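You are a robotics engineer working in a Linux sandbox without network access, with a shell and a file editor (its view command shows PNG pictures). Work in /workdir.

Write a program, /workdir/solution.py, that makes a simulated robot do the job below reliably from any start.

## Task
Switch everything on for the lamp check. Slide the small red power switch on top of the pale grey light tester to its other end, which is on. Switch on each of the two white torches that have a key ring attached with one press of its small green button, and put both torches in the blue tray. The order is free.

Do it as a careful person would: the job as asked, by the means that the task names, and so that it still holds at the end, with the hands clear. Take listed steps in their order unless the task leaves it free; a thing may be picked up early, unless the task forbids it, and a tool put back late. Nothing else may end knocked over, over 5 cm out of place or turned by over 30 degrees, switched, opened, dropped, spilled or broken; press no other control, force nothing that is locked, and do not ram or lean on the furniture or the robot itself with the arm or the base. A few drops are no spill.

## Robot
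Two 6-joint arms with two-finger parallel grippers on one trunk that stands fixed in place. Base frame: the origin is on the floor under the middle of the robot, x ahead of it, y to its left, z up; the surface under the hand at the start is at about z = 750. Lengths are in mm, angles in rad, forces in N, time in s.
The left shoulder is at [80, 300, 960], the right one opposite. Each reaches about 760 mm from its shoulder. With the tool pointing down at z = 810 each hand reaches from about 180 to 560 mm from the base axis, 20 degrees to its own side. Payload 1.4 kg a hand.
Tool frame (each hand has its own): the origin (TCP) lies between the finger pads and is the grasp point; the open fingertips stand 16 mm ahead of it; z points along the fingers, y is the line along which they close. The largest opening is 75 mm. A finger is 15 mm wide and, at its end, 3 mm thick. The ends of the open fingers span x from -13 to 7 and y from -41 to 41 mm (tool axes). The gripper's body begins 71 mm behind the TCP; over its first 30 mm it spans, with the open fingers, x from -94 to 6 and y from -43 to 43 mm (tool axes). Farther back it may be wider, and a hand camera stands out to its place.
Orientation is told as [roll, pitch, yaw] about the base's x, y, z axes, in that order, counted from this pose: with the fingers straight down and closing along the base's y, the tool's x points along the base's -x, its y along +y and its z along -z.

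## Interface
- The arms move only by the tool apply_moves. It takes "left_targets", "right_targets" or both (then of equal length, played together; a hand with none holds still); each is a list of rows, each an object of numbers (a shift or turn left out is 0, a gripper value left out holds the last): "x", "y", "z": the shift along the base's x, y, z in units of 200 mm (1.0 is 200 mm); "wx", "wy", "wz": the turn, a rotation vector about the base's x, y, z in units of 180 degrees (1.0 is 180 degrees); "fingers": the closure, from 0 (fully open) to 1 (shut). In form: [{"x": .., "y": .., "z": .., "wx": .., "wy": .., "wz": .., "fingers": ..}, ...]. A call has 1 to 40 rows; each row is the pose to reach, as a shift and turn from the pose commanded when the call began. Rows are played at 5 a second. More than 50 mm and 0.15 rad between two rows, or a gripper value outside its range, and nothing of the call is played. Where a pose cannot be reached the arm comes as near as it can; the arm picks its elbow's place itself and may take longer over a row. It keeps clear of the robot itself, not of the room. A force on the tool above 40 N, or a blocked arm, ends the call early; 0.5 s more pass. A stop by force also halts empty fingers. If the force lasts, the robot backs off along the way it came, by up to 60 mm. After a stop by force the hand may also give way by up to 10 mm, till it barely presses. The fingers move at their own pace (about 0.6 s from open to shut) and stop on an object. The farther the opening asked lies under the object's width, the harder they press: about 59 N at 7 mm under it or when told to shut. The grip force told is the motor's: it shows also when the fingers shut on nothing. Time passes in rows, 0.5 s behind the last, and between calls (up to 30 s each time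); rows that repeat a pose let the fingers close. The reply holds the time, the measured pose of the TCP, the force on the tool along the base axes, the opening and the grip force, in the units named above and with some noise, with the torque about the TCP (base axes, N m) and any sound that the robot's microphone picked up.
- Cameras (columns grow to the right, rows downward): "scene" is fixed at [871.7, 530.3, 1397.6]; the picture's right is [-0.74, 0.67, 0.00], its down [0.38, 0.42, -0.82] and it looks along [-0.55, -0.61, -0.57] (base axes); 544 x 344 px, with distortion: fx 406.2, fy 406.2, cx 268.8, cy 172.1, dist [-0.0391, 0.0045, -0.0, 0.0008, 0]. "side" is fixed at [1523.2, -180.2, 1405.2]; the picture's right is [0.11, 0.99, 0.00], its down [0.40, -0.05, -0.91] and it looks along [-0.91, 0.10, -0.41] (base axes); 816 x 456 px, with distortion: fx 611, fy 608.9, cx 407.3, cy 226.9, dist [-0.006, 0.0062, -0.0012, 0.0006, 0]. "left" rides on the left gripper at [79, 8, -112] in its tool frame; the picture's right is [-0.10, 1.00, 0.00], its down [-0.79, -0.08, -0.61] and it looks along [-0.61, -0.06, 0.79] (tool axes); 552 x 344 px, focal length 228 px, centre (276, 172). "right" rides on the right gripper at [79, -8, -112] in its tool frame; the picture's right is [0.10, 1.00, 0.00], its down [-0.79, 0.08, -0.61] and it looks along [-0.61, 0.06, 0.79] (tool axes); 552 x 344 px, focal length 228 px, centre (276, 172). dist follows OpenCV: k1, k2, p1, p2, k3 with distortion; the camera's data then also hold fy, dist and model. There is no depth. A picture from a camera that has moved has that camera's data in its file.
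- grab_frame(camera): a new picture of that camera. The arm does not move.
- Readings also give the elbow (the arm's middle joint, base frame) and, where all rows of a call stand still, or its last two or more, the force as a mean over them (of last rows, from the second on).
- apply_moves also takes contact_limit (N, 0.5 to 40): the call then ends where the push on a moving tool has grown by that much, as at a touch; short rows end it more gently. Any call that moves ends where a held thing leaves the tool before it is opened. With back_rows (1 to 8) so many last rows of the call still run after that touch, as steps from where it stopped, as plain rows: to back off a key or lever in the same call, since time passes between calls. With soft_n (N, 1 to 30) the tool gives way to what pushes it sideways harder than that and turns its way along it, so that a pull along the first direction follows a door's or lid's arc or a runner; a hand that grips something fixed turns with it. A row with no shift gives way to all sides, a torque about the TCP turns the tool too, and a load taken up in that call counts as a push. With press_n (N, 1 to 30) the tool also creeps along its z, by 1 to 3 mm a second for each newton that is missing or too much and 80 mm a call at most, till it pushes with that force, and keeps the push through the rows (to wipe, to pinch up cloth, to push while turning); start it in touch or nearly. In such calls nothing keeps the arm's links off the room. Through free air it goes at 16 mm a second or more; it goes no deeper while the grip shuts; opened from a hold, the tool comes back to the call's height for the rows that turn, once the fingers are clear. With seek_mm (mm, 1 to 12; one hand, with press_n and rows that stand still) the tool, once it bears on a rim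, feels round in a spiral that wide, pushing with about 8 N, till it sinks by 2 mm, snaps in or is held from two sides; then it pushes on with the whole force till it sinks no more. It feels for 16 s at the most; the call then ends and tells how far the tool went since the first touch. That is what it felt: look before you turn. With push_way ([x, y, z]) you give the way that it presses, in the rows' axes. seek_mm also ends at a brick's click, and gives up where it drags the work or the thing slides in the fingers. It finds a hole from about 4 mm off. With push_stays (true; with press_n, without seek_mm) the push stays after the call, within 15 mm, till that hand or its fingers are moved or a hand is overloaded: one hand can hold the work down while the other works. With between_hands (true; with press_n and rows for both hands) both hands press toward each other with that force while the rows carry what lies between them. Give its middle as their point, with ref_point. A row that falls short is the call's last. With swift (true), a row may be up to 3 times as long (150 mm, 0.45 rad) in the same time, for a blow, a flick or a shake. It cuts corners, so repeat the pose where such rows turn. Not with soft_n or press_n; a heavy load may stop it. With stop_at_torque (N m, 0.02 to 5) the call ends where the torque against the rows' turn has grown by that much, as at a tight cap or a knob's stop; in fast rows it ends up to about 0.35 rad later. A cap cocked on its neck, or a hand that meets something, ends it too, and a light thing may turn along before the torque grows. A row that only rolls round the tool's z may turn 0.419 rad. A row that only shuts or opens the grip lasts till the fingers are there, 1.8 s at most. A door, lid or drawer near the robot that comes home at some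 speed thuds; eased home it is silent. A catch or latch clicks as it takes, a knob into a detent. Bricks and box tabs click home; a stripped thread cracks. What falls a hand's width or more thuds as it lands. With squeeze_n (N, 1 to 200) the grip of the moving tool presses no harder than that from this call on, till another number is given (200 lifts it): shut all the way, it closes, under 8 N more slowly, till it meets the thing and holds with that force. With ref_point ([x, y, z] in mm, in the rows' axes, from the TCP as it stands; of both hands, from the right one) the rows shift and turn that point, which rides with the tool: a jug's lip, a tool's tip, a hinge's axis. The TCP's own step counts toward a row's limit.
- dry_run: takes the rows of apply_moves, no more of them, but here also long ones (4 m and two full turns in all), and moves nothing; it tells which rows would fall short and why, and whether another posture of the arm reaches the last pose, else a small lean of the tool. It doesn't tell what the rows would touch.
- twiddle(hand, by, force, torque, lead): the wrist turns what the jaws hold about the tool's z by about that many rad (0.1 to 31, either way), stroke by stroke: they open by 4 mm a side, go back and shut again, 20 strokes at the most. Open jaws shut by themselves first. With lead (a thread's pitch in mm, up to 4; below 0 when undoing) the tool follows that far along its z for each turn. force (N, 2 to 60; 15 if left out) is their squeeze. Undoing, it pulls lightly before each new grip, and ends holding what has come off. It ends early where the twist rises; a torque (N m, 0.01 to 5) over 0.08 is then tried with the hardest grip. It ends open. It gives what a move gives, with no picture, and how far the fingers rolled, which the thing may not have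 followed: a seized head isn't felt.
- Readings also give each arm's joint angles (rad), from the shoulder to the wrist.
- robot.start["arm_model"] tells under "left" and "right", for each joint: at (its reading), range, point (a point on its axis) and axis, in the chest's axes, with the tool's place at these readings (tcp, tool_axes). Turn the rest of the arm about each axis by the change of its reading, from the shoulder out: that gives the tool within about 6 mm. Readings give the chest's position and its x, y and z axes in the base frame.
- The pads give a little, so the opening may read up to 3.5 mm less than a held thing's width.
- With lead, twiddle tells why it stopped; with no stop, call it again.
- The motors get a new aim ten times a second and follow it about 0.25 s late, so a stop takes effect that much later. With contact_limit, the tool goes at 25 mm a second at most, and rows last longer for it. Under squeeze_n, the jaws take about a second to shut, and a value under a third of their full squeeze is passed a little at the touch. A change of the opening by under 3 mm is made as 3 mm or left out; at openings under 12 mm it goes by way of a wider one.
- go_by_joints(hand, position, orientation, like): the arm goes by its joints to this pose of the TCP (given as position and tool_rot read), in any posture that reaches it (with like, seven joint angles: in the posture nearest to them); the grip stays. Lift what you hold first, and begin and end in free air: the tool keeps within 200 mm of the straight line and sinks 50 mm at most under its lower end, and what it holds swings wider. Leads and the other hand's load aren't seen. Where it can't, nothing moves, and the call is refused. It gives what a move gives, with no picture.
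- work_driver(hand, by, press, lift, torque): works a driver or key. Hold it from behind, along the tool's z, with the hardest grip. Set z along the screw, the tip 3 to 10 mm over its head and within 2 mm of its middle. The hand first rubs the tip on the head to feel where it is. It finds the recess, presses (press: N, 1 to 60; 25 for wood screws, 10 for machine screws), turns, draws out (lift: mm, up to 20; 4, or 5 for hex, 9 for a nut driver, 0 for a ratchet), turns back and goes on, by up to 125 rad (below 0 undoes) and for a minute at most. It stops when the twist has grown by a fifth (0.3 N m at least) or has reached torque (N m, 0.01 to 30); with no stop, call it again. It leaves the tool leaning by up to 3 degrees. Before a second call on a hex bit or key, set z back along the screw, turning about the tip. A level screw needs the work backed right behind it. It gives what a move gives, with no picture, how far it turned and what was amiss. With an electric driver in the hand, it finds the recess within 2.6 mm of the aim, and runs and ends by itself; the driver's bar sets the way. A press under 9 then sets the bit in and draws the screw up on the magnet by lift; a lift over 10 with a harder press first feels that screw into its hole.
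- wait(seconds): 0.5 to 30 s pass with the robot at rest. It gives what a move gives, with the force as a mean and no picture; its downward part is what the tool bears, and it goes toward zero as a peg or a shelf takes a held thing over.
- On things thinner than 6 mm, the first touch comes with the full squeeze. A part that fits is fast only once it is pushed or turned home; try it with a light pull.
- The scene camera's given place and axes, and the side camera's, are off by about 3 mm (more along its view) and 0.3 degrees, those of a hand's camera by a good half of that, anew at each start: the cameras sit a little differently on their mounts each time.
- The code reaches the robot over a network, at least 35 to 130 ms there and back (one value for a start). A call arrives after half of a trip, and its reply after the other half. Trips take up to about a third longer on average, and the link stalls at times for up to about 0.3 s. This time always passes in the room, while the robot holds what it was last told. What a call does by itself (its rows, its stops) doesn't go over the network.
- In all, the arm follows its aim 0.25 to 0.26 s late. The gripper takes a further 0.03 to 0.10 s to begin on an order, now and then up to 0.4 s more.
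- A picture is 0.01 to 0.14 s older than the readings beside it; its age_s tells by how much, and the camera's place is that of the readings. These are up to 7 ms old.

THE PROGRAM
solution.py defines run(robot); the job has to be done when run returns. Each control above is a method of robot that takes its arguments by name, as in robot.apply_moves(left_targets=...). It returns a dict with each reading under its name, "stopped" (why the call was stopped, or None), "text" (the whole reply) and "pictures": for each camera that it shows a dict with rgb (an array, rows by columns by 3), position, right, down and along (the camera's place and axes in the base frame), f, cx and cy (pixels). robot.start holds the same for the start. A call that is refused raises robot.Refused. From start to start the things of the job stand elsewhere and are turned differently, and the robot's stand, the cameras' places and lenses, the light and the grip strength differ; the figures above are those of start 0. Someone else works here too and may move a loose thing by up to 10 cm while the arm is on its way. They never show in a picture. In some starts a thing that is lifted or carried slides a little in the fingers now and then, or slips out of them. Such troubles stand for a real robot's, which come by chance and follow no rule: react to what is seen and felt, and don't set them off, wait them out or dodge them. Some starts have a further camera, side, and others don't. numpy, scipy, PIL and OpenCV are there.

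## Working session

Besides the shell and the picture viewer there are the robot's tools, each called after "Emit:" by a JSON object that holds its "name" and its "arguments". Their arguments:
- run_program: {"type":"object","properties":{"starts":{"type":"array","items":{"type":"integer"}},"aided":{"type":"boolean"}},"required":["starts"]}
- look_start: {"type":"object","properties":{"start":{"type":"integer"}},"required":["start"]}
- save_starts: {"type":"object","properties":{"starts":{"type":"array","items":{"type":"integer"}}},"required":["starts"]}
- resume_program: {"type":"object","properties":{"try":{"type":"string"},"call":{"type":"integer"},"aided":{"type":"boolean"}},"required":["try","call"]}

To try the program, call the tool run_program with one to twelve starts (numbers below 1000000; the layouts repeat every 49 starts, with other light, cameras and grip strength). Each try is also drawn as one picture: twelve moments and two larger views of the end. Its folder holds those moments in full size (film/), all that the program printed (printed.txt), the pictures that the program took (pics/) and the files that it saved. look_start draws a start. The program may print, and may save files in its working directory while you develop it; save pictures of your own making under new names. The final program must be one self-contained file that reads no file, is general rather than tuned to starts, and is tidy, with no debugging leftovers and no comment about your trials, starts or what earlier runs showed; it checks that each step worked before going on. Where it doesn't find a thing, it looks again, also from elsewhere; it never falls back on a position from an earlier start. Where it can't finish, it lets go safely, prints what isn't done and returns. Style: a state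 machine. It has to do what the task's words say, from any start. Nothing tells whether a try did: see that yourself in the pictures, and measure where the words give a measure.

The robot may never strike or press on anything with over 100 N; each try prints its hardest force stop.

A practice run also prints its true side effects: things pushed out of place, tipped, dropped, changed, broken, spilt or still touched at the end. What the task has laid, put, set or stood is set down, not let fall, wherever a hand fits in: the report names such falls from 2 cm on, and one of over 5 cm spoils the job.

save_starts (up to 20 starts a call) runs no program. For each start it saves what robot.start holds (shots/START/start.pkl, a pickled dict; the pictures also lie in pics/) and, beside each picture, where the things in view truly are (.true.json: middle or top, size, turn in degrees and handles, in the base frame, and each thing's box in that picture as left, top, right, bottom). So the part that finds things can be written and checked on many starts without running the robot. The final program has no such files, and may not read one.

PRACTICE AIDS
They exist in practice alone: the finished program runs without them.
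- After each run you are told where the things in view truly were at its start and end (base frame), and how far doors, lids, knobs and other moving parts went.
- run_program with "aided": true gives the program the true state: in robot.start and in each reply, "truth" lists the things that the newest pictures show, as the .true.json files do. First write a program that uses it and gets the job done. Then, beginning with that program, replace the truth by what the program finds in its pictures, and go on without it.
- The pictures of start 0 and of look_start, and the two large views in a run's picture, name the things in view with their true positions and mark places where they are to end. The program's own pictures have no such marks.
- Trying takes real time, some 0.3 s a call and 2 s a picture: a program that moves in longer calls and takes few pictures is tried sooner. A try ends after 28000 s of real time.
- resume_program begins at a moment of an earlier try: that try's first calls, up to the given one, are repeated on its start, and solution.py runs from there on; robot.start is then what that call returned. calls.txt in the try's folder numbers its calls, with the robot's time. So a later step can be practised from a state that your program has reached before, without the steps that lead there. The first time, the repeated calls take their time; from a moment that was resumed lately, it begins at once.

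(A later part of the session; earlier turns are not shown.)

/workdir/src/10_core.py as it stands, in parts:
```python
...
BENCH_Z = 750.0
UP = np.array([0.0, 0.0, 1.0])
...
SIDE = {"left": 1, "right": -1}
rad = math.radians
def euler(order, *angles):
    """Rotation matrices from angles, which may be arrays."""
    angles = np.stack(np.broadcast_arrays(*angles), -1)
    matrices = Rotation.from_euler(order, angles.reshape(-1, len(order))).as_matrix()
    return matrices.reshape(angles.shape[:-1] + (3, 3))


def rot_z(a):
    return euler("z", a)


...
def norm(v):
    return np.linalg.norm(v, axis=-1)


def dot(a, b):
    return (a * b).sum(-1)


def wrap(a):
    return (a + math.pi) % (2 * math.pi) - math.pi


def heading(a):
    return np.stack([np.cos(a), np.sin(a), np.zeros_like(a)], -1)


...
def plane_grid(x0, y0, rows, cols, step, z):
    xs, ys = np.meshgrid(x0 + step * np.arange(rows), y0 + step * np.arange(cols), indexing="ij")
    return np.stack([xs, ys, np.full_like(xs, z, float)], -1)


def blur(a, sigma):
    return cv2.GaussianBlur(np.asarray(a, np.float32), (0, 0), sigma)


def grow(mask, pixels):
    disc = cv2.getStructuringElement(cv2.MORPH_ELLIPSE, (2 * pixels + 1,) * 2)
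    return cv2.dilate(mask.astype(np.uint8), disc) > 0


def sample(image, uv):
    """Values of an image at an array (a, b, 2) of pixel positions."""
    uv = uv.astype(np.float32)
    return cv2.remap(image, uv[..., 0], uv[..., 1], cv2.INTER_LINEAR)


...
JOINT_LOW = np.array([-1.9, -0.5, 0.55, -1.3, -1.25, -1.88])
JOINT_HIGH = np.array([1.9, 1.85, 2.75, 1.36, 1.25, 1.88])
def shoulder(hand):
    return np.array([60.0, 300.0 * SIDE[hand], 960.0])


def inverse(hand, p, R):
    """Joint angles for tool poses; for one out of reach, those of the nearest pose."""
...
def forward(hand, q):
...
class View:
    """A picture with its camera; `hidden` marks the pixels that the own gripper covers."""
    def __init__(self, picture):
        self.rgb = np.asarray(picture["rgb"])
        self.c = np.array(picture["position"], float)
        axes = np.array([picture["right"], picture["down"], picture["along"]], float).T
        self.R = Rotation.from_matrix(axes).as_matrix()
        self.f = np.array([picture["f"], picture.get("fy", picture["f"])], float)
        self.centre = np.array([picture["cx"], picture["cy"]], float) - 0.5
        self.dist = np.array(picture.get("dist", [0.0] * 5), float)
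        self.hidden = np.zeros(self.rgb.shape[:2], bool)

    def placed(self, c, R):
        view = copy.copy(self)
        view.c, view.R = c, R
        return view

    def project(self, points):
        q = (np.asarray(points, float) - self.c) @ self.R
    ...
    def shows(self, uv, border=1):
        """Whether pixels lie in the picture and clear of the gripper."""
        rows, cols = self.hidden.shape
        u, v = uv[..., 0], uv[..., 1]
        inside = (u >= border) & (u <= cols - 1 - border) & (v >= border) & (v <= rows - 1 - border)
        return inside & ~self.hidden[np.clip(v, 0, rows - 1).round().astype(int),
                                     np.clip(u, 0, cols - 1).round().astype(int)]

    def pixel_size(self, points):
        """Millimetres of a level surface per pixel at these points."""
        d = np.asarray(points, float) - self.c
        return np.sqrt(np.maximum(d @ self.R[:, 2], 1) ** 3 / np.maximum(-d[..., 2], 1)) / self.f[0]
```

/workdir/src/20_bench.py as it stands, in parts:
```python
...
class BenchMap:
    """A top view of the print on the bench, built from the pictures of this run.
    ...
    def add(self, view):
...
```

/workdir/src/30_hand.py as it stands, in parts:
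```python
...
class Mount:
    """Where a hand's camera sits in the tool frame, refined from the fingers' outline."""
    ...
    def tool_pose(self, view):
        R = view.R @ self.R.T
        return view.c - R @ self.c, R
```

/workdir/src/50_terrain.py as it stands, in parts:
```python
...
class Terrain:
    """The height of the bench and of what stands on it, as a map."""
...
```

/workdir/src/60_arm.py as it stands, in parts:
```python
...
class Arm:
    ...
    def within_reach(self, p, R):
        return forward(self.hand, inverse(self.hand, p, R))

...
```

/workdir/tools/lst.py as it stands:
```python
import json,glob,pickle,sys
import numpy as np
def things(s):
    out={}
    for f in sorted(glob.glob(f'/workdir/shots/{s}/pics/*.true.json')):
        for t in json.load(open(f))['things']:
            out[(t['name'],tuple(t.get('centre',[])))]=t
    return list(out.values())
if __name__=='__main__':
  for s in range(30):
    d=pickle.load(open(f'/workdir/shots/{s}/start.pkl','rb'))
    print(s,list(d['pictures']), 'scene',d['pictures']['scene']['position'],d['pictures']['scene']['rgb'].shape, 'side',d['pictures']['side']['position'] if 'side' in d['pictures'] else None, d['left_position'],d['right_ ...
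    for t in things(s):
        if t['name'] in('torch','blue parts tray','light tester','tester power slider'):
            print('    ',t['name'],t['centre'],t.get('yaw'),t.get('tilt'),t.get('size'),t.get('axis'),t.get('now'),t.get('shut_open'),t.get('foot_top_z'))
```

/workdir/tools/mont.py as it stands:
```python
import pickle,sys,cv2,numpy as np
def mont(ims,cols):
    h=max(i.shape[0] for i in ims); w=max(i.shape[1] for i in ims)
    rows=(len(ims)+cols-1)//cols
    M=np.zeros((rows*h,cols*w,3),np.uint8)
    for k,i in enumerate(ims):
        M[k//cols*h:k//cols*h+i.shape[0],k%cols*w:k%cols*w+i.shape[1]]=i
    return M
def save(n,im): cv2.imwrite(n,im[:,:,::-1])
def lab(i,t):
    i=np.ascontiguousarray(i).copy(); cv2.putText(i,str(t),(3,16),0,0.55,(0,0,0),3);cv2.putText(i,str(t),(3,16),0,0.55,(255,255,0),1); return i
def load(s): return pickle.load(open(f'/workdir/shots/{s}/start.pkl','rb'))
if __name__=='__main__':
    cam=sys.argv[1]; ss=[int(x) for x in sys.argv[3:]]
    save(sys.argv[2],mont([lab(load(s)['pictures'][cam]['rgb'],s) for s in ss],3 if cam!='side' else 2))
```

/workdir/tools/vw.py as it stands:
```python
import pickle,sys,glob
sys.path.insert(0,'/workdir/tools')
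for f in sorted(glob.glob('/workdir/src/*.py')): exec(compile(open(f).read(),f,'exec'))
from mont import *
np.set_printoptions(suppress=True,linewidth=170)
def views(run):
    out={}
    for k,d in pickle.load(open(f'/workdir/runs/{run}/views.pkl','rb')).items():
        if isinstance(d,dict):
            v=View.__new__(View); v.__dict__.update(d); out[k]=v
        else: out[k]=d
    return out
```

```bash
cd /workdir && cat > /tmp/a.py <<'E'
exec(open('tools/vw.py').read())
import json
d=load(2)
for j in d['arm_model']['left']['joints'] if 'joints' in d['arm_model']['left'] else [d['arm_model']['left']]: print(j)
for s,n,h,k in ((2,'005','left','left2'),(8,'012','right','right2'),(23,'012','right','right2'),(17,'005','left','left2'),(0,'012','right','right2'),(0,'005','left','left2'),(11,'005','left','left2'),(3,'012','right','right2'),(2,'003','left','left1'),(8,'009','right','right1')):
    j=json.load(open(f'runs/013_start{s}/pics/{n}_{h}.json')); j['rgb']=np.zeros((2,2,3))
    v=View(j); m=Mount(h); p,R=m.tool_pose(v); V=views(f'013_start{s}')
    print(s,k,inverse(h,p,R).round(2),inverse(h,*m.tool_pose(V[k])).round(2))
E
python /tmp/a.py
```

```text
{'at': [-0.00401, 0.4688, 0.0, 1.60832, 1.05994, 1.56242, -0.00524], 'range': [[-2.58309, 3.01942], [-1.53589, 2.05949], [0.0, 0.0], [0.03491, 3.05433], [-1.53589, 1.53589], [0.03491, 3.10669], [-2.05949, 2.05949]], 'point': [[60.0, 300.0, -40.9], [80.0, 300.1, 0.0], [80.0, 300.1, 0.0], [199.3, 300.5, 235.5], [442.6, 301.5, 169.2], [482.5, 301.7, 95.4], [443.1, 301.3, 59.9]], 'axis': [[0.0, 0.0, -1.0], [-0.0041, 1.0, 0.0], [0.0, 0.0, 0.0], [-0.0041, 1.0, 0.0], [-0.0041, 1.0, 0.0], [1.0, 0.0041, 0.0046], [-0.0046, 0.0083, 1.0]], 'slides': [False, False, False, False, False, False, False], 'tcp': [399.7, 300.2, -71.3],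 'tool_axes': [[-1.0, 0.0012, -0.0046], [0.0012, 1.0, -0.0083], [0.0046, -0.0083, -1.0]]}
2 left2 [-0.33  1.03  0.53  1.56  0.02 -0.  ] [-0.36  0.76  1.03  1.18  0.01 -0.1 ]
8 right2 [ 0.34  1.02  0.5   1.53 -0.01  0.1 ] [ 0.36  0.85  0.86  1.27 -0.01  0.1 ]
23 right2 [ 0.34  1.01  0.49  1.5  -0.    0.06] [ 0.36  0.91  0.63  1.36 -0.01  0.1 ]
17 left2 [-0.34  1.    0.49  1.49  0.01 -0.12] [-0.37  0.89  0.68  1.36  0.03 -0.11]
0 right2 [0.34 1.01 0.49 1.47 0.01 0.04] [ 0.36  0.93  0.64  1.38 -0.01  0.09]
0 left2 [-0.37  0.96  0.56  1.38  0.03 -0.12] [-0.36  1.    0.49  1.44  0.02 -0.1 ]
11 left2 [-0.34  1.    0.49  1.47 -0.02 -0.08] [-0.36  0.97  0.53  1.43  0.02 -0.1 ]
3 right2 [0.34 1.   0.49 1.47 0.01 0.1 ] [ 0.36  0.95  0.6   1.4  -0.02  0.1 ]
2 left1 [-0.48  0.66  1.19  1.43 -0.04 -0.15] [-0.51  0.51  1.42  1.2  -0.04 -0.25]
8 right1 [0.47 0.6  1.28 1.34 0.05 0.22] [0.51 0.52 1.4  1.2  0.04 0.24]
```

```bash
cd /workdir && python - <<'E'
s=open('src/60_arm.py').read()
s=s.replace("        return forward(self.hand, inverse(self.hand, p, R))","        return forward(self.hand, np.clip(inverse(self.hand, p, R), JOINT_LOW - 0.06, JOINT_HIGH + 0.03))")
open('src/60_arm.py','w').write(s)
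E
cat > /tmp/a.py <<'E'
exec(open('tools/vw.py').read())
from lst import things
G=plane_grid(300,-300,30,60,10,750)
for s in (0,2,3,8,11,12,17,21,23,27):
    V=views(f'013_start{s}'); T=things(s)
    for k in ('left1','right1','scene'):
        v=V[k]; m=v.rgb.min(2).astype(np.float32); uv=v.project(G); ok=v.shows(uv)
        b=sample(m,uv)[ok]; out=[]
        for t in T:
            if t['name'] in('torch','mating upper half','blue parts tray') and abs(t['centre'][1])<400:
                c=np.array(t['centre']); P=c+plane_grid(-10,-10,11,11,2,3); u=v.project(P)
                if v.shows(u).all():
                    px=sample(v.rgb.astype(np.float32),u).reshape(-1,3); px=px[np.argsort(px[:,1])[30:100]].mean(0)
                    out.append(f"{t['name'][:2]}{px.round().astype(int)}")
        print(s,k,np.percentile(b,[25,50,75]).round(),*out)
E
python /tmp/a.py
```

```text
0 left1 [ 67.  94. 137.] to[254 254 254] bl[ 98 162 247]
0 right1 [ 54.  75. 111.] to[245 235 230] bl[111 160 225]
0 scene [51. 64. 91.] to[231 232 227] bl[ 94 139 212] to[239 240 240] ma[243 242 234]
2 left1 [ 53.  71. 108.] to[227 228 224] bl[ 93 153 233]
2 right1 [ 65.  83. 127.] to[248 247 238] bl[144 196 255] to[254 253 248]
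2 scene [54. 68. 90.] to[247 248 246] bl[ 93 150 232] to[236 237 232] ma[245 244 224]
3 left1 [ 60.  76. 111.] to[254 251 231] bl[113 163 231] to[255 252 231]
3 right1 [ 63.  81. 122.] bl[153 201 255] to[255 255 253]
3 scene [61. 75. 94.] to[255 255 254] bl[ 95 150 235] to[255 254 254] ma[254 253 245] ma[254 251 225] ma[240 224 180]
8 left1 [56. 72. 97.] to[229 229 226] bl[ 88 143 226] to[227 228 227]
8 right1 [ 54.  70. 113.] to[243 246 240] bl[132 180 243]
8 scene [51. 65. 85.] to[225 225 219] bl[ 99 149 221] to[230 229 228] ma[227 225 210] ma[205 194 154]
11 left1 [51. 63. 92.] to[211 204 195] bl[ 98 152 215] to[207 200 194]
11 right1 [ 71.  92. 133.] bl[151 214 255]
11 scene [62. 69. 90.] to[255 254 253] bl[110 167 245] to[254 254 249] ma[254 253 242]
12 left1 [ 46.  65. 105.] to[231 239 230] bl[ 80 136 213] ma[236 242 227]
12 right1 [ 61.  84. 128.] to[253 253 250] bl[136 193 254] to[254 254 253]
12 scene [ 64.  80. 111.] to[254 253 242] bl[112 156 228] to[253 251 244] ma[244 240 223] ma[243 219 168] ma[253 247 207]
17 left1 [ 57.  73. 113.] to[255 254 244] bl[107 161 233]
17 right1 [48. 68. 96.] bl[100 152 223]
17 scene [ 68.  81. 110.] to[250 249 245] bl[105 154 233] to[247 247 245] ma[241 238 222]
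21 left1 [56. 72. 95.] to[213 210 205] bl[ 96 145 204]
21 right1 [ 55.  72. 123.] bl[154 198 255]
21 scene [54. 61. 84.] to[247 254 254] bl[105 166 250] to[245 253 250] ma[248 255 250]
23 left1 [ 51.  70. 105.] to[218 218 207] bl[ 86 142 224] to[234 235 234] ma[234 233 219]
23 right1 [ 61.  83. 115.] to[246 246 241]
23 scene [ 65.  78. 111.] to[255 254 254] bl[127 186 255] to[254 254 253] ma[254 254 250]
27 left1 [ 69.  88. 149.] to[254 254 253] to[254 254 254] ma[253 253 246] ma[240 232 187] ma[254 254 244] ma[236 224 177]
27 right1 [60. 81. 99.] to[243 236 226] to[230 222 209] ma[236 226 205] ma[172 153 109] ma[172 154 113]
27 scene [59. 76. 99.] to[236 238 234] bl[106 156 225] to[226 229 221] ma[228 229 215] ma[192 182 142] ma[230 226 193] ma[212 205 168] ma[219 214 179]
```

```bash
cd /workdir && cat > src/40_things.py <<'E'
# ---------------------------------------------------------------- the things and how they look

def paleness(view):
    light = view.rgb.min(2).astype(np.float32)
    uv = view.project(WORK_AREA)
    bench = sample(light, uv)[view.shows(uv)]
    dark = np.clip(np.percentile(bench, 20), 40, 75) if len(bench) else 55
    return np.clip((light / dark - 1.3) / 2.3, 0, 1)


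def blueness(view):
    r, g, b = np.moveaxis(view.rgb.astype(np.float32), -1, 0)
    return np.clip((b - (r + g) / 2 - 20) / 55, 0, 1)


def redness(view):
    r, g, b = np.moveaxis(view.rgb.astype(np.float32), -1, 0)
    return np.clip((r - np.maximum(g, b) - 10) / 100, 0, 1)


def silhouette(rings_uv, shape):
    mask = np.zeros(shape, np.uint8)
    for pair in zip(rings_uv, rings_uv[1:]):
        cv2.fillConvexPoly(mask, cv2.convexHull((np.vstack(pair) * 16).astype(np.int32)), 1, shift=4)
    return mask


def rectangle(x0, x1, half_width, z, corner=1.0):
    """Eighty points round a level rectangle with rounded corners."""
    points = []
    corners = [(x1 - corner, half_width - corner), (x0 + corner, half_width - corner),
               (x0 + corner, corner - half_width), (x1 - corner, corner - half_width)]
    for i, (a, b) in enumerate(zip(corners, corners[1:] + corners[:1])):
        angles = (i + np.r_[0.33, 0.67, np.ones(18)]) * math.pi / 2
        middles = np.vstack([a, a, np.linspace(a, b, 18)])
        points.append(np.c_[middles, np.full(20, z)] + corner * heading(angles))
    return np.vstack(points)


class Shape:
    """A solid given by a row of cross-sections, and the colour in which it stands out."""

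    def __init__(self, rings, colour, coarse=np.s_[:, ::2]):
        self.rings, self.colour = np.array(rings), colour
        self.coarse = self.rings[coarse]
        self.radius = norm(self.rings[..., :2]).max()
        self.middle = (self.rings[..., 2].min() + self.rings[..., 2].max()) / 2

    def search(self, view, near, radius):
        """Poses near a point at which the silhouette matches the picture, best first."""
        step, half = self.radius / 22, 44
        n = half + math.ceil(radius / step)
        middle = near + self.middle * UP
        grid = plane_grid(near[0] - n * step, near[1] - n * step, 2 * n + 1, 2 * n + 1, step, middle[2])
        uv = view.project(grid)
        image = np.where(view.shows(uv), sample(view.feature(self.colour), uv), 0.4).astype(np.float32)
        ray = middle - view.c
        found = []
        for yaw in np.radians(np.arange(0, 360, 10)):
            rays = Thing(self, near, yaw).place(self.coarse) - view.c
            flat = rays * (ray[2] / np.minimum(rays[..., 2:], -1)) - ray
            inside = silhouette(flat[..., 1::-1] / step + half, (2 * half + 1,) * 2) > 0
            rim = grow(inside, 4) & ~inside
            template = inside / max(inside.sum(), 1) - rim / max(rim.sum(), 1)
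            _, best, _, (j, i) = cv2.minMaxLoc(cv2.matchTemplate(image, template.astype(np.float32), cv2.TM_CCORR))
            found.append((best, Thing(self, grid[i + half, j + half] - self.middle * UP, yaw)))
        return [thing for score, thing in sorted(found, key=lambda item: -item[0]) if score > 0.15]

    def match(self, view, near, radius):
        """The best fitting pose near a point, and the best one facing the other way."""
        found = self.search(view, near, radius)
        reverse = [t for t in found if abs(wrap(t.yaw - found[0].yaw)) > 2 and norm(t.p - found[0].p) < 20]
        return sorted((t.track(view) for t in found[:1] + reverse[:1]), key=lambda t: -t.fit)


class Thing:
    """A shape at a place on a level surface; `fit` is the share of its outline last confirmed."""

    def __init__(self, shape, p, yaw, fit=0.0):
        self.shape, self.p, self.yaw, self.fit = shape, np.array(p, float), yaw, fit

    def place(self, points):
        return np.asarray(points, float) @ rot_z(self.yaw).T + self.p

    def local(self, points):
        return (points - self.p) @ rot_z(self.yaw)

    def shifted(self, d):
        return Thing(self.shape, self.p + [d[0], d[1], 0], self.yaw + d[2] / self.shape.radius)

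    def outline(self, view):
        """The shape's points that lie on its outline in this view, and the outline's normals."""
        uv = view.project(self.place(self.shape.rings))
        scale = min(4.0, 700 / np.ptp(uv, axis=(0, 1)).max())
        fine = scale * (uv - uv.min((0, 1))) + 12
        mask = silhouette(fine, (int(fine[..., 1].max()) + 12, int(fine[..., 0].max()) + 12))
        u, v = np.moveaxis(fine.round().astype(int), -1, 0)
        on = cv2.distanceTransform(mask, cv2.DIST_L2, 5)[v, u] < 1.5
        dv, du = np.gradient(blur(mask, 5))
        normals = -np.stack([du[v, u], dv[v, u]], -1)[on]
        return self.shape.rings[on], normals / (norm(normals)[:, None] + 1e-9)

    def track(self, view, searches=(7, 4, 2), stiffness=0.05):
        """The pose nearby at which the outline fits the picture."""
        thing, image = self, view.feature(self.shape.colour)
        for search in searches:
            points, normals = thing.outline(view)
            uv = view.project(thing.place(points))
            t = np.arange(-search - 0.75, search + 0.76, 0.25)
            profile = sample(image, uv[:, None] + normals[:, None] * t[:, None])
            drop = profile[:, :-6] - profile[:, 6:]
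            k = drop.argmax(1)
            visible = view.shows(uv, 3)
            found = visible & (drop.max(1) > 0.06) & (k > 0) & (k < drop.shape[1] - 1)
            if found.sum() < 15:
                return Thing(self.shape, self.p, self.yaw)
            edge = uv + normals * t[3:-3][k][:, None]

            def misses(d):
                return dot(view.project(thing.shifted(d).place(points)) - edge, normals)[found]

            best = least_squares(lambda d: np.r_[misses(d), stiffness * d], np.zeros(3),
                                 loss="cauchy", f_scale=search / 4).x
            share = (np.abs(misses(best)) < 1.2).sum() / max(visible.sum(), 0.6 * len(points))
            thing = thing.shifted(best)
        thing.fit = share
        return thing

    def contrast(self, view):
        """How well the silhouette stands out in a view, and how much that view counts."""
        uv = view.project(self.place(self.shape.coarse))
        if view.shows(uv).mean() < 0.5:
            return 0.0, 0.0
        inside = silhouette(uv, view.hidden.shape) > 0
        rim = grow(inside, max(2, round(math.sqrt(inside.sum()) / 8))) & ~inside & ~view.hidden
        image = view.feature(self.shape.colour)
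        inside &= ~view.hidden
        if not inside.any() or not rim.any():
            return 0.0, 0.0
        return image[inside].mean() - image[rim].mean(), view.shows(uv).mean() ** 2 / view.pixel_size(self.p)


def torch_shape(side):
    """A torch lying flat, head at +x, with its button on the right (side 1) or on the left (-1)."""
    sections = np.array([  # x, left, right, half height, thickest at
        [-31.5, 3.2, -1.2, 3.7, 0.8], [-30, 8.5, -7.1, 5.5, 0.7], [-27, 12.4, -10.9, 8.1, 0.6],
        [-23, 15.1, -13.7, 10.4, 0.7], [-18, 16.3, -15.5, 12.7, 2.2], [-12, 16.4, -16.4, 14.2, 3.3],
        [-6, 16.4, -16.3, 14.4, 3.4], [0, 16.0, -15.4, 13.4, 3.3], [4, 15.4, -14.1, 11.1, 3.1],
        [8, 13.0, -12.7, 8.3, 3.1], [11, 12.7, -8.8, 10.7, 2.6], [14, 13.7, -9.8, 11.6, 2.4],
        [18, 14.7, -10.7, 12.5, 2.3], [24, 15.0, -11.0, 13.0, 2.3], [31.5, 15.2, -11.2, 13.2, 2.3]])
    xs, t = np.linspace(-31.5, 31.5, 43), np.linspace(0, 2 * math.pi, 48, endpoint=False)
    left, right, half, thickest = [np.interp(xs, sections[:, 0], column)[:, None] for column in sections.T[1:]]
    y = thickest + np.where(np.cos(t) > 0, left - thickest, thickest - right) * np.cos(t)
    rings = np.stack([xs[:, None] + 0 * y, y, half * np.sin(t)], -1) @ euler("YX", rad(-2.5), rad(-10)).T
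    return Shape(rings * [1, side, 1] + TORCH_AXIS * UP, paleness, np.s_[::3, ::3])


WORK_AREA = plane_grid(300, -360, 36, 72, 10, BENCH_Z)
TORCH_AXIS = 12.2
TORCH = {side: torch_shape(side) for side in (1, -1)}
HOUSING_TOP = 62.0
TESTER = Shape([rectangle(-115, 115, 45, 0), rectangle(-115, 115, 45, 8),
                rectangle(39, 113.5, 44, 8), rectangle(39, 113.5, 44, 35), rectangle(39, 113.5, 44, HOUSING_TOP)], paleness)
SLIDER = Shape([rectangle(-5, 5, 5.5, z)[::2] for z in (0, 5, 10)], redness)
SLIDER_OFF, SLIDER_TRAVEL = np.array([57.0, -29.0, HOUSING_TOP]), 10.0
TRAY = Shape([rectangle(-89, 89, 69, 0, 8), rectangle(-95, 95, 75, 37, 10), rectangle(-98, 98, 78, 40, 12)], blueness)


def ring_evidence(torch, view):
    """How clearly the picture shows a key ring lying at the torch's tail (0 to about 1)."""
    x, y, angle = np.meshgrid(np.arange(-64, -24, 1.25), np.arange(-32, 32, 1.25),
                              np.linspace(0, 2 * math.pi, 24, endpoint=False), indexing="ij")
    near = (np.hypot(x + 31, y) < 32)[..., 0]
    centres, ways = np.stack([x, y, 0 * x + 1.5], -1)[near], heading(angle)[near]
    blue = blur(np.sqrt(view.rgb[..., 2].astype(np.float32)), 0.5)
    inner, wire, outer = [view.project(torch.place(centres + r * ways)) for r in (6.5, 11, 15.5)]
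    ridge = sample(blue, wire) - np.maximum(sample(blue, inner), sample(blue, outer))
    body = grow(silhouette(view.project(torch.place(torch.shape.coarse)), blue.shape), 1).astype(np.float32)
    seen = view.shows(wire) & (sample(body, wire) + sample(body, outer) < 0.5)
    return float((np.clip(ridge, -1, 1) * seen).sum(1).__truediv__(np.maximum(seen.sum(1), 17)).max())


def find(shape, views, most):
    """Places where the views together show the shape, each with its mean contrast, best first."""
    step = shape.radius / 8
    grid = plane_grid(150, -620, round(660 / step), round(1240 / step), step, BENCH_Z + shape.middle)
    total, weight = 0.0, 1e-6
    for view in views:
        uv = view.project(grid)
        share = view.shows(uv) / view.pixel_size(grid)
        total, weight = total + share * sample(view.feature(shape.colour), uv), weight + share
    blobs = blur(total / weight, 2.5) - blur(total / weight, 7)
    reach = np.minimum(*[norm((grid - shoulder(hand))[..., :2]) for hand in SIDE])
    peaks = (blobs == cv2.dilate(blobs, np.ones((7, 7)))) & (blobs > 0.1) & (reach < 730)
    found = []
    for seed in grid[peaks][np.argsort(-blobs[peaks])][:most] - shape.middle * UP:
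        around = seed + shape.middle * UP + shape.radius * heading(np.arange(12) * math.pi / 6) * [[0.9], [0.4]][0]
        ranked = sorted(views, key=lambda v: -v.shows(v.project(around)).mean() ** 3 / v.pixel_size(seed))
        for view in ranked[:2]:
            for thing in shape.match(view, seed, 0.6 * shape.radius):
                contrasts, weights = np.array([thing.contrast(v) for v in views]).T
                thing.score = thing.fit * (contrasts @ weights) / (weights.sum() + 1e-9)
                found.append(thing)
    return sorted(found, key=lambda thing: -thing.score)


E
python - <<'E'
s=open('/workdir/src/10_core.py').read()
s=s.replace('''        self.hidden = np.zeros(self.rgb.shape[:2], bool)
''','''        self.hidden = np.zeros(self.rgb.shape[:2], bool)
        self.features = {}

    def feature(self, colour):
        if colour not in self.features:
            self.features[colour] = blur(colour(self), 0.6)
        return self.features[colour]
''')
open('/workdir/src/10_core.py','w').write(s)
s=open('/workdir/tools/vw.py').read()
s=s.replace("v.__dict__.update(d); out[k]=v","v.__dict__.update(d); v.features={}; out[k]=v")
open('/workdir/tools/vw.py','w').write(s)
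E
cat > /tmp/a.py <<'E'
exec(open('tools/vw.py').read())
from lst import things
import time
for s in (0,2,3,8,11,12,17,21,23,27):
    V=views(f'013_start{s}'); T=things(s); vs=[v for v in V.values() if getattr(v,'located',True)]
    def err(t,name,dy=0,per=360):
        o=min((o for o in T if o['name']==name),key=lambda o:norm(np.array(o['centre'][:2])-t.p[:2]))
        return (t.p[:2]-o['centre'][:2]).round(1),round((math.degrees(t.yaw)-o['yaw']-dy+per/2)%per-per/2,1)
    t0=time.time()
    for nm,sh,dy,per in (('light tester',TESTER,90,360),('blue parts tray',TRAY,90,180)):
        F=find(sh,vs,4); b=F[0]; o=[f for f in F if norm(f.p-b.p)>40]
        print(s,nm,*err(b,nm,dy,per),round(b.fit,2),round(b.score,2),'next',o and round(o[0].score,2),end=' | ')
    print(round(time.time()-t0,1)); t0=time.time()
    F=find(TORCH[1],vs,14); out=[]
    for f in F:
        if f.score<0.1 or any(norm(f.p-o.p)<20 and abs(wrap(f.yaw-o.yaw))<1 for o in out): continue
        out.append(f); r=[ring_evidence(f,v) for v in vs if v.shows(v.project(f.place([-45,0,0]))) and v.pixel_size(f.p)<2.4]
        print('    ',f.p[:2].round(),*err(f,'torch'),round(f.fit,2),round(f.score,2),np.sort(r)[::-1].round(2))
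    print('   ',round(time.time()-t0,1))
E
python /tmp/a.py
```

```text
0 light tester [2.1 1.3] -0.8 0.93 0.62 next 0.08 | 0 blue parts tray [-3.1 -1.6] 0.5 0.99 0.86 next 0.26 | 0.9
     [423.  76.] [-0.3  1.4] -0.6 0.82 0.58 [1. 1. 1. 1.]
     [644.  37.] [-0.7  1.3] 0.6 0.9 0.49 [1.   0.98 0.98 0.87 0.75]
     [631. 626.] [208.4 551.3] 1.7 0.71 0.29 [0.19]
     [647.  35.] [ 1.6 -1.3] 173.8 0.62 0.28 [0.27 0.22 0.18 0.17 0.07]
     [ 618. -516.] [ -26.7 -552. ] 46.7 0.6 0.26 [0.39 0.23]
     [625. 628.] [202.2 553.4] 176.3 0.55 0.23 [0.26]
     [418.  79.] [-5.3  4.5] 173.7 0.4 0.22 [0.16 0.16 0.11 0.03]
     [ 624. -514.] [ -21.2 -550. ] -145.4 0.53 0.22 [0.2]
     [406. 251.] [-16.6 176.3] -152.2 0.46 0.18 [0.14 0.11 0.07 0.05]
     [ 593. -515.] [ -51.6 -551.5] 56.6 0.51 0.17 [0.23 0.19]
     [ 603. -509.] [ -41.6 -545.1] -142.0 0.5 0.17 [0.14]
     [388. 239.] [-35.  164.1] 108.4 0.38 0.14 [0.51 0.24 0.17 0.15]
     [663. 130.] [17.5 94.2] -95.0 0.55 0.14 [0.25]
     [ 599. -594.] [ -45.8 -630.1] -135.1 0.48 0.14 [0.02 0.  ]
     [147.  75.] [-275.5    0.3] 16.4 0.61 0.14 []
     [409. 254.] [-13.7 178.5] 15.9 0.34 0.13 [0.11 0.02 0.02 0.01 0.01]
     [390. 234.] [-32.5 159.4] -62.5 0.37 0.13 [0.18 0.11 0.09 0.02]
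     [ 619. -608.] [ -25.7 -644.4] 36.7 0.5 0.12 [0.21 0.17]
     [665. 127.] [19.7 91.1] 80.7 0.48 0.12 [0.25 0.18 0.1  0.02]
     [768. 236.] [123.2 200.4] 55.6 0.58 0.12 [0.24 0.03]
     [ 595. -596.] [ -50.2 -632.4] 37.5 0.43 0.12 [0.19 0.12]
     [135.  76.] [-287.8    1.3] -174.4 0.51 0.12 []
     [ 624. -607.] [ -21.  -643.4] -135.1 0.51 0.11 [0.32 0.21]
     [481. 280.] [ 58. 205.] -152.5 0.38 0.11 [ 0.12  0.05  0.01 -0.05]
     [764. 237.] [119. 201.] -103.3 0.51 0.11 [0.47 0.04]
     [685. 132.] [40.1 95.5] 77.5 0.67 0.1 [0.48 0.25 0.19]
    2.3
2 light tester [ 3.4 -3.7] 0.3 0.88 0.52 next 0.12 | 2 blue parts tray [-2.5 -5. ] -0.3 0.92 0.79 next 0.19 | 0.9
     [510.  -7.] [-0.1 -0.1] -0.0 0.96 0.6 [1.   0.94 0.94 0.94]
     [ 651. -104.] [ 0.2 -0.8] 0.3 0.94 0.6 [0.96 0.92 0.09]
     [ 602. -561.] [ -48.6 -457.6] -75.0 0.59 0.26 [0.2]
     [674.  91.] [164.1  98. ] 102.7 0.78 0.24 [0.3  0.25 0.09]
     [686.  48.] [ 34.5 151.2] 176.1 0.78 0.23 [0.26 0.25 0.16]
     [ 593. -568.] [ -57.6 -465.1] 122.9 0.51 0.22 [0.2]
     [407. 197.] [-102.9  203.7] 69.7 0.58 0.21 [0.19 0.09 0.06 0.02]
     [680.  77.] [ 28.8 180. ] 4.3 0.74 0.21 [0.29]
     [519. -23.] [  9.3 -15.9] -170.9 0.51 0.19 [0.29 0.25 0.2  0.17 0.1 ]
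     [ 655. -102.] [4.1 1.2] 168.2 0.43 0.17 [0.31 0.22]
     [742.  11.] [ 91.  114.2] -144.4 0.7 0.17 [0.22 0.19]
     [630. 571.] [-9.6  1.5] 166.3 0.48 0.16 [0.29]
     [728.  15.] [ 76.7 118.1] 57.3 0.53 0.15 [0.34 0.11]
     [410. 197.] [-100.   204.3] -112.4 0.43 0.15 [ 0.03  0.01  0.    0.   -0.  ]
     [487. 230.] [-22.9 236.7] -121.0 0.5 0.15 [0.2  0.15 0.15 0.09]
     [684.  52.] [ 32.7 154.6] 3.1 0.54 0.13 [0.2  0.16]
     [478. 228.] [-32.1 234.7] 70.1 0.45 0.13 [ 0.05  0.   -0.   -0.06]
     [390. 213.] [-119.6  220.1] 160.0 0.39 0.13 [ 0.13  0.13  0.09 -0.01]
     [711. 444.] [  70.7 -126.5] 179.1 0.61 0.12 []
     [391. 183.] [-119.   189.8] 159.9 0.35 0.11 [ 0.13  0.11  0.1  -0.06]
     [645. 564.] [ 4.5 -6.3] -9.1 0.47 0.11 []
     [772. 171.] [121.1 274.1] 135.4 0.46 0.11 [0.37]
     [407. 160.] [-103.4  167. ] 76.1 0.44 0.11 [0.34 0.22 0.18 0.02]
     [389. 215.] [-121.3  222. ] -30.0 0.32 0.11 [0.26 0.19 0.11 0.02]
     [485. 175.] [-25.4 182. ] -107.0 0.4 0.11 [0.12 0.06]
     [778. 174.] [126.6 277.2] -91.0 0.44 0.1 [0.18]
    2.4
3 light tester [-2.8  2.6] -1.0 0.97 0.62 next 0.04 | 3 blue parts tray [-1.5  1.3] -0.4 1.0 0.86 next 0.29 | 0.9
     [464.  30.] [-0.6  1.5] 0.5 0.98 0.67 [1.   1.   0.98 0.96 0.82]
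     [589.  14.] [0.6 0.3] 1.4 0.93 0.55 [1.   0.97 0.96 0.92 0.87]
     [741. 113.] [152.6  98.9] -117.1 0.88 0.23 [0.29 0.17]
     [589.   9.] [ 0.9 -4.6] -172.5 0.45 0.22 [0.39 0.37 0.3  0.29 0.24 0.09]
     [666. 179.] [ 78.  165.4] 162.7 0.46 0.2 [0.06]
     [464.  22.] [-0.6 -6.4] -174.1 0.36 0.19 [0.23 0.23 0.16 0.14 0.05]
     [ 626. -463.] [  37.9 -476.7] -58.4 0.53 0.19 [0.22]
     [665. 180.] [ 76.5 166. ] -6.2 0.52 0.19 [0.11]
     [ 631. -465.] [  43.2 -479.5] 133.8 0.54 0.18 [0.11]
     [406. 301.] [-59.1 273.5] 133.4 0.46 0.17 [0.25 0.08 0.06]
     [486. 271.] [ 20.9 243.1] -42.5 0.47 0.16 [0.33 0.02 0.01 0.   0.  ]
     [ 598. -463.] [  10.  -477.4] 139.4 0.5 0.16 [0.19 0.06]
     [697. 548.] [109.4 534.2] 42.3 0.73 0.15 [0.01]
     [406. 259.] [-58.7 230.8] 136.4 0.38 0.15 [0.19 0.1  0.04]
     [409. 303.] [-56.3 274.8] -41.8 0.39 0.13 [0.01 0.   0.  ]
     [698. 519.] [110.1 505.5] -148.3 0.65 0.12 [0.35]
     [ 594. -528.] [   6.1 -541.8] 126.4 0.49 0.11 [0.12 0.01]
     [ 604. -524.] [  16.3 -538.1] -52.4 0.49 0.11 []
     [482. 268.] [ 16.9 239.8] 129.2 0.3 0.1 [ 0.   -0.01 -0.13]
    2.4
8 light tester [-0.  -0.6] 0.1 0.94 0.63 next 0.1 | 8 blue parts tray [-1.   0.5] -0.3 1.0 0.91 next 0.3 | 0.9
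     [386.  82.] [ 0.4 -0.1] 0.4 1.0 0.74 [1.   0.99 0.97]
     [520. 100.] [1.3 0.2] 1.4 0.95 0.66 [0.97 0.92 0.9 ]
     [616. 186.] [97.1 85.8] 140.0 0.7 0.27 [0.11 0.1  0.08 0.07]
     [523.  96.] [ 4.3 -4.1] -171.0 0.46 0.25 [0.19 0.17 0.15 0.12 0.03]
     [634. 148.] [114.7  47.5] 169.0 0.73 0.23 [0.18 0.09 0.06]
     [ 561. -460.] [  42.3 -560.3] -81.1 0.55 0.22 []
     [618. 188.] [98.9 88.3] -42.1 0.49 0.21 [0.3 0.1 0. ]
     [385.  82.] [-1.2  0.1] 173.8 0.38 0.21 [0.19 0.18 0.15]
     [ 567. -464.] [  48.3 -564.4] 107.8 0.55 0.2 [0.28]
     [ 545. -466.] [  26.2 -565.5] 112.4 0.47 0.18 [0.4]
     [ 553. -549.] [  33.8 -649.4] -77.0 0.52 0.18 [0.03]
     [403. 572.] [-116.3  471.6] 23.6 0.65 0.18 [0.08]
     [407. 567.] [-111.7  466.9] -174.4 0.63 0.17 [0.29 0.1 ]
     [ 559. -533.] [  39.7 -632.5] -167.8 0.73 0.15 [0.18]
     [341. 286.] [-45.2 204.1] 27.8 0.41 0.14 [0.13 0.06 0.05]
     [339. 287.] [-46.6 205. ] -161.7 0.35 0.14 [0.24 0.24]
     [632. 511.] [113.2 411.1] -72.5 0.65 0.13 []
     [355. 298.] [-30.7 216.4] -79.2 0.41 0.13 [0.26]
     [357. 297.] [-29.1 214.6] 118.2 0.41 0.13 [ 0.01  0.01 -0.02]
     [697. 269.] [177.9 168.9] 161.1 0.72 0.12 [0.33 0.04]
     [435. 329.] [-84.2 228.6] 104.5 0.36 0.12 [ 0.16  0.1  -0.04 -0.09]
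     [668. 538.] [149.4 438. ] -130.7 0.75 0.12 [0.24]
     [ 544. -552.] [  24.9 -652.4] 99.9 0.33 0.11 [0.15]
     [436. 270.] [-83.3 170.3] -74.4 0.41 0.11 [0.12 0.05 0.01 0.  ]
     [355. 312.] [-31.4 229.8] 21.8 0.56 0.11 [0.19 0.05 0.05]
     [697. 276.] [177.8 175.8] -16.3 0.58 0.11 [0.2]
     [719. 282.] [200.5 182.1] -109.1 0.64 0.11 [0.28 0.26]
     [443. 330.] [-76.3 229.6] -85.8 0.33 0.1 [0.19 0.04 0.02 0.  ]
     [654. 138.] [135.2  38.2] 113.6 0.41 0.1 [0.31 0.23 0.19 0.13]
    2.3
11 light tester [-9.4  3.1] -1.9 0.6 0.37 next 0.05 | 11 blue parts tray [-2.6  2.3] 0.1 0.8 0.68 next 0.3 | 0.9
     [627. 109.] [-0.1  0.5] 0.4 1.0 0.68 [1.   0.97 0.95 0.93 0.92]
     [530.  45.] [0.8 0.3] -0.0 0.94 0.6 [1.   1.   1.   0.81 0.61 0.38]
     [635. 110.] [7.7 1.7] -177.0 0.53 0.28 [0.33 0.29 0.16 0.1 ]
     [750. 433.] [  59.9 -136.8] 109.0 0.76 0.25 [0.06 0.03]
     [714.  78.] [ 86.8 -29.7] 34.1 0.74 0.24 [ 0.26 -0.04]
     [530.  42.] [ 0.8 -3. ] -176.3 0.42 0.22 [0.5  0.22 0.18 0.14 0.11 0.1  0.03]
     [734.  48.] [107.1 -59.8] 66.1 0.77 0.18 [0.31]
     [709.  78.] [ 81.5 -30.1] -141.4 0.6 0.17 [0.]
     [439. 188.] [-90.1 142.6] 37.0 0.46 0.17 [0.26 0.23 0.2 ]
     [441. 214.] [-88. 169.] -132.7 0.48 0.17 [ 0.17  0.16  0.15 -0.01]
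     [755. 428.] [  65.4 -141.7] -63.9 0.67 0.16 [0.09 0.06]
     [441. 186.] [-88.  140.9] -132.6 0.48 0.15 [ 0.09  0.06  0.04 -0.03]
     [724.  60.] [ 97.2 -47.8] -83.2 0.56 0.14 [0.26]
     [692. 583.] [ 2.1 13.1] 21.8 0.42 0.14 []
     [674. 571.] [-15.5   0.9] 108.7 0.54 0.12 [0.28]
     [ 643. -566.] [ 113.5 -610.6] 148.4 0.53 0.1 [0.25 0.18 0.14]
     [ 647. -563.] [ 118.2 -608. ] -65.7 0.41 0.1 [0.05]
     [548. 171.] [-78.9  62.6] -177.2 0.35 0.1 [0.18 0.15 0.11 0.07]
     [689. 586.] [-1.1 15.6] -178.2 0.32 0.1 [0.28]
    2.3
12 light tester [-1.2  0.3] -1.0 0.77 0.5 next 0.1 | 12 blue parts tray [-0.9 -0.5] -0.2 0.99 0.84 next 0.34 | 0.9
     [337.  24.] [-0.  -0.1] -0.6 1.0 0.78 [1.   0.96]
     [ 474. -108.] [ 0.8 -0.5] -0.1 0.77 0.53 [1.   0.94 0.92 0.79 0.76]
     [ 470. -113.] [-2.8 -4.7] -177.1 0.51 0.29 [ 0.13  0.12  0.11 -0.04]
     [617. 137.] [143.5 244.7] -150.6 0.69 0.25 [0.12 0.12 0.11]
     [635.  97.] [161.6 205.4] -120.1 0.82 0.24 [0.21 0.14 0.09]
     [619. 132.] [145.7 240.2] 33.5 0.56 0.21 [0.19 0.13]
     [340.  33.] [2.8 8.9] -174.6 0.39 0.21 [0.12 0.12 0.11]
     [ 575. -515.] [ 101.8 -406.8] -17.1 0.54 0.18 [0.11]
     [356. 251.] [ 19.3 227. ] -58.7 0.46 0.17 [0.32]
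     [ 553. -515.] [  80.3 -406.8] -15.5 0.47 0.17 [0.19]
     [ 546. -517.] [  73.5 -409.3] 176.3 0.43 0.15 [0.46 0.1 ]
     [700. 218.] [227.2 325.9] -93.9 0.73 0.14 [0.15]
     [594. 630.] [257.2 606.1] -135.6 0.49 0.13 []
     [ 552. -597.] [  79.3 -489.3] 0.5 0.45 0.13 [0.06]
     [656. 505.] [318.9 481.1] 129.1 0.7 0.13 []
     [ 584. -517.] [ 110.7 -409.1] 174.4 0.52 0.13 [0.27 0.13]
     [448. 220.] [111.1 196. ] 121.5 0.41 0.13 [0.31 0.2  0.17 0.17]
     [ 546. -598.] [  73.  -489.9] 165.9 0.39 0.12 [0.2  0.16]
     [637.  99.] [164.  207.2] 50.4 0.47 0.12 [0.18 0.11 0.1 ]
     [340. 233.] [  3.4 209.3] 31.0 0.33 0.12 [0.18 0.12 0.12]
     [432. 279.] [ 95.2 255.5] -59.3 0.39 0.12 [ 0.16  0.03 -0.01]
     [696. 230.] [222.7 337.5] 71.9 0.65 0.11 [0.16 0.12]
     [433. 218.] [ 96.1 194.2] -66.5 0.32 0.11 [-0.01 -0.06 -0.07]
     [357. 248.] [ 20.  223.7] 120.6 0.35 0.1 [ 0.01  0.   -0.  ]
     [356. 208.] [ 18.6 183.7] -75.1 0.34 0.1 [0.19 0.18]
    2.4
17 light tester [2.9 0.4] -0.9 0.86 0.56 next 0.07 | 17 blue parts tray [-0.7  0. ] -0.4 1.0 0.88 next 0.29 | 1.0
     [599. 149.] [ 0.3 -0.8] -0.1 0.95 0.67 [1.   1.   0.82]
     [459.  50.] [0.4 0.3] 0.3 0.86 0.63 [1.   0.98 0.97 0.96 0.93 0.92]
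     [457.  48.] [-2.  -2.4] 174.0 0.48 0.28 [0.21 0.2  0.12 0.05]
     [596. 147.] [-3.2 -3.2] 175.8 0.61 0.27 [0.31 0.29 0.22 0.2  0.16]
     [684.  97.] [ 85.5 -53. ] 133.2 0.83 0.22 [0.44 0.11]
     [666. 137.] [ 66.7 -13. ] 104.0 0.64 0.22 [0.15 0.01]
     [ 615. -517.] [ 155.8 -567.3] 172.4 0.52 0.21 [0.33]
     [663. 128.] [ 63.7 -22.3] -73.7 0.57 0.19 [0.15 0.07]
     [ 623. -513.] [ 163.7 -562.9] -23.5 0.49 0.19 []
     [407. 251.] [-52.2 201.1] 167.5 0.46 0.18 [0.11 0.1  0.1  0.07]
     [ 595. -520.] [ 135.6 -569.6] 178.3 0.49 0.17 [0.22]
     [409. 251.] [-49.7 200.6] -11.0 0.4 0.15 [0.08 0.06 0.   0.   0.  ]
     [712. 499.] [113.5 349.3] 38.7 0.57 0.13 []
     [407. 209.] [-52.1 159.4] 166.0 0.34 0.12 [0.26 0.18 0.16 0.07]
     [391. 234.] [-68.2 184.2] -102.6 0.37 0.12 [0.25 0.13 0.1  0.04]
     [ 616. -584.] [ 156.5 -634.1] 164.0 0.54 0.11 [0.24]
     [486. 281.] [-112.9  130.9] -128.0 0.38 0.11 [0.31 0.18 0.17 0.04 0.01 0.  ]
     [389. 236.] [-69.6 185.6] 67.4 0.33 0.11 [ 0.39  0.26  0.09 -0.06]
     [711. 504.] [112.1 353.9] -135.5 0.5 0.11 [0.17 0.12]
    2.3
21 light tester [-4.5  1.6] 0.0 0.91 0.62 next 0.08 | 21 blue parts tray [-0.8  0.4] 0.1 1.0 0.92 next 0.22 | 1.0
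     [508. 105.] [0.2 0.6] 0.3 1.0 0.7 [0.99 0.85 0.84 0.78]
     [647. 215.] [-2.4  0.2] -0.5 0.92 0.61 [1.   1.   0.98]
     [652. 222.] [2.7 6.8] 172.3 0.58 0.3 [0.3  0.2  0.16]
     [510.  99.] [ 1.6 -5.3] -175.3 0.52 0.28 [0.24 0.23 0.21 0.17 0.16]
     [640. 201.] [ -9.1 -14.3] -172.0 0.63 0.25 [0.43 0.13 0.07 0.03]
     [ 658. -460.] [ 149.6 -564.4] -107.1 0.54 0.25 [0.22]
     [ 647. -467.] [ 138.7 -571.4] 89.9 0.53 0.24 [0.18]
     [711. 178.] [ 61.6 -36.5] 156.2 0.61 0.21 [0.02]
     [ 644. -526.] [ 135.7 -630.4] 81.9 0.56 0.19 [0.11]
     [715. 178.] [ 65.7 -37.4] -29.5 0.55 0.18 [0.62 0.6  0.41]
     [ 649. -519.] [ 141.4 -622.7] -99.7 0.56 0.17 []
     [441. 312.] [-66.7 208.3] 171.9 0.48 0.17 [0.21 0.12 0.07 0.05]
     [548. 272.] [-100.9   56.7] 117.4 0.52 0.16 [0.19 0.18 0.17 0.07 0.03 0.  ]
     [732. 156.] [ 82.9 -59.3] -166.9 0.56 0.16 [0.2]
     [730. 180.] [ 80.6 -34.8] -93.7 0.52 0.16 [0.31 0.25 0.19]
     [737. 153.] [ 88.2 -62.4] 12.1 0.53 0.16 [0.42 0.15 0.13]
     [441. 287.] [-66.5 183.1] 172.3 0.49 0.15 [ 0.1   0.04 -0.01 -0.02]
     [439. 288.] [-69. 184.] -17.1 0.37 0.14 [0.34 0.34 0.23 0.19]
     [457. 302.] [-50.7 198. ] 78.1 0.42 0.14 [0.15 0.08 0.08 0.01]
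     [ 673. -538.] [ 165.5 -641.7] -109.3 0.53 0.13 []
     [ 662. -537.] [ 153.6 -641.5] 78.5 0.5 0.13 []
     [439. 314.] [-69.1 210. ] -17.5 0.39 0.12 [0.43 0.34 0.32 0.11]
     [461. 305.] [-46.7 200.6] -103.2 0.34 0.11 [ 0.06  0.02  0.01  0.01 -0.  ]
     [457. 262.] [-50.5 158. ] 73.6 0.33 0.11 [ 0.25  0.2  -0.04 -0.05]
     [726. 180.] [ 77.4 -34.5] 67.7 0.4 0.11 [0.28 0.17]
     [537. 270.] [-112.5   55. ] -72.7 0.35 0.11 [ 0.01  0.   -0.03 -0.03]
     [548. 331.] [-101.3  116. ] 107.4 0.46 0.11 [0.24 0.21 0.12 0.07 0.03 0.01]
     [535. 330.] [-113.7  115. ] -62.8 0.39 0.1 [0.3  0.1  0.01]
    2.5
23 light tester [1.5 1.1] -1.1 0.73 0.49 next 0.31 | 23 blue parts tray [-4.5  0.9] -0.8 0.98 0.82 next 0.38 | 0.9
     [364.  42.] [1.  0.6] -0.5 0.95 0.71 [1.   0.97 0.72]
     [555. 148.] [2.  1.4] -5.7 0.94 0.63 [0.63 0.53 0.45 0.44 0.36]
     [365.  35.] [ 1.7 -6.4] -175.7 0.4 0.23 [0.32 0.24]
     [552. 153.] [-0.5  6.5] 158.5 0.48 0.2 [0.08 0.07 0.04]
     [618. 137.] [ 64.6 -10.2] -119.0 0.69 0.2 [0.41 0.32 0.28 0.23 0.22 0.16]
     [575. 633.] [ 21.8 486. ] 168.0 0.51 0.2 []
     [ 576. -520.] [ 213.  -560.9] 113.7 0.55 0.2 [0.39 0.2 ]
     [ 547. -520.] [ 183.6 -560.9] 123.0 0.51 0.19 [0.59 0.2 ]
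     [357. 251.] [ -6.3 209.9] 113.4 0.45 0.18 [0.22]
     [ 558. -514.] [ 194.6 -554.9] -76.2 0.5 0.18 []
     [ 589. -518.] [ 226.4 -559.2] -78.3 0.55 0.17 []
     [580. 637.] [ 27.4 490.1] -2.8 0.42 0.17 [0.54]
     [ 728. -513.] [ 365.2 -554. ] 112.3 0.5 0.16 []
     [ 554. -597.] [ 190.7 -637.9] -69.2 0.47 0.14 [0.1]
     [618. 140.] [65.4 -7.4] 58.2 0.44 0.14 [0.24 0.13 0.03 0.  ]
     [ 751. -505.] [ 387.5 -546.4] -67.8 0.42 0.14 []
     [214. 624.] [-339.   477.2] -72.2 0.66 0.13 [0.32]
     [434. 279.] [-119.3  132.4] -155.7 0.39 0.13 [ 0.18  0.15  0.06 -0.01]
     [339. 233.] [-24.1 192.4] 11.7 0.42 0.13 [0.29 0.21 0.16]
     [210. 649.] [-343.4  502.5] 113.9 0.66 0.13 []
     [658. 501.] [105.2 353.6] -166.8 0.61 0.12 []
     [341. 233.] [-22.1 192.1] -156.9 0.34 0.12 [0.15 0.12 0.09]
     [442. 221.] [-111.4   73.5] 23.9 0.4 0.12 [0.19 0.14 0.07 0.03 0.  ]
     [660. 511.] [107.2 363.8] -27.1 0.53 0.12 [0.19]
     [ 547. -599.] [ 183.8 -640.4] 105.2 0.42 0.12 [0.23 0.12]
     [735. 216.] [182.   69.2] 27.3 0.58 0.12 [0.27]
     [723. 220.] [169.8  73.3] -125.8 0.58 0.11 [0.47 0.33]
     [438. 281.] [-115.3  133.9] 14.1 0.35 0.11 [0.29 0.26 0.1  0.05 0.  ]
     [356. 208.] [ -7.3 166.6] 97.5 0.36 0.11 [0.19 0.15]
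     [357. 248.] [ -5.9 206.7] -67.7 0.34 0.11 [0. 0. 0.]
    2.4
27 light tester [-5.   4.8] -8.2 0.49 0.26 next 0.08 | 27 blue parts tray [-0.6  0.8] -0.5 1.0 0.88 next [] | 0.7
     [337.  80.] [0.3 0.1] -0.3 0.98 0.75 [1.   0.94 0.89]
     [433. 202.] [-0.3  0.9] 0.3 0.99 0.73 [1.   1.   0.97]
     [334.  71.] [-2.8 -8.5] -175.3 0.46 0.26 [0.19 0.18]
     [432. 203.] [-1.   2.2] 171.6 0.47 0.24 [0.18 0.13 0.13 0.13]
     [277. 155.] [-59.6  75.3] 176.7 0.65 0.24 []
     [555. 272.] [121.8  70.7] 51.4 0.82 0.24 [0.21 0.2  0.14 0.14]
     [515. 286.] [82. 85.] 21.6 0.61 0.23 [0.19 0.14 0.02]
     [512. 288.] [78.9 87. ] -159.7 0.48 0.19 [0.24 0.11 0.11 0.02]
     [285. 158.] [-51.9  77.8] -8.1 0.52 0.17 [0.3  0.12 0.  ]
     [301. 224.] [-131.5   23. ] 58.8 0.55 0.17 [ 0.29  0.24 -0.1 ]
     [295. 229.] [-138.5   27.8] -115.0 0.53 0.17 []
     [750. 409.] [316.7 207.5] -2.0 0.62 0.15 [0.41 0.28 0.14]
     [306. 318.] [-127.2  117.2] -105.7 0.79 0.13 []
     [289. 254.] [-144.2   52.6] -17.5 0.55 0.13 []
     [305. 323.] [-128.4  121.5] 77.7 0.76 0.13 [0.12]
     [253. 572.] [-179.6  370.9] -165.6 0.66 0.13 []
     [293. 260.] [-139.5   58.9] 160.3 0.58 0.12 [0.12]
     [334. 224.] [-99.3  23.2] 167.1 0.33 0.11 [0.2  0.16 0.04]
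     [165. 607.] [-267.9  405.7] 134.0 0.6 0.11 []
     [332. 221.] [-101.5   19.7] -21.9 0.31 0.1 [0.09]
    2.1
```

```bash
cd /workdir && cat > /tmp/a.py <<'E'
exec(open('tools/vw.py').read())
ims=[]
for s in (0,3,21,27):
    V=views(f'013_start{s}'); vs=[v for v in V.values() if getattr(v,'located',True)]
    G=Terrain.GRID[:240,80:360]+[0,0,4]
    vals=[];ws=[]
    for v in vs:
        uv=v.project(G); w=v.shows(uv)/v.pixel_size(G)**2
        vals.append(np.where(w>0,np.maximum(sample(v.feature(paleness),uv),sample(v.feature(blueness),uv)),np.nan)); ws.append(w)
    vals=np.array(vals); ws=np.array(ws)
    mn=np.nanmin(np.where(np.isnan(vals),1,vals),0); mean=(np.nan_to_num(vals)*ws).sum(0)/(ws.sum(0)+1e-9)
    b=BenchMap()
    for v in vs: b.add(v)
    ink=(b.total/(b.weight+1e-6))[:480:2,160:720:2]
    en=np.sqrt(blur(ink**2,5))
    for a in (mn*2,mean*2,ink*2+.5,en*6): ims.append(lab(np.dstack([(np.clip(cv2.resize(a.astype(np.float32),None,fx=1.45,fy=1.45),0,1)*255).astype(np.uint8)]*3),s))
save('v/a.png',mont(ims,4))
E
python /tmp/a.py 2>&1 | tail -3
```

```text
(no output)
```

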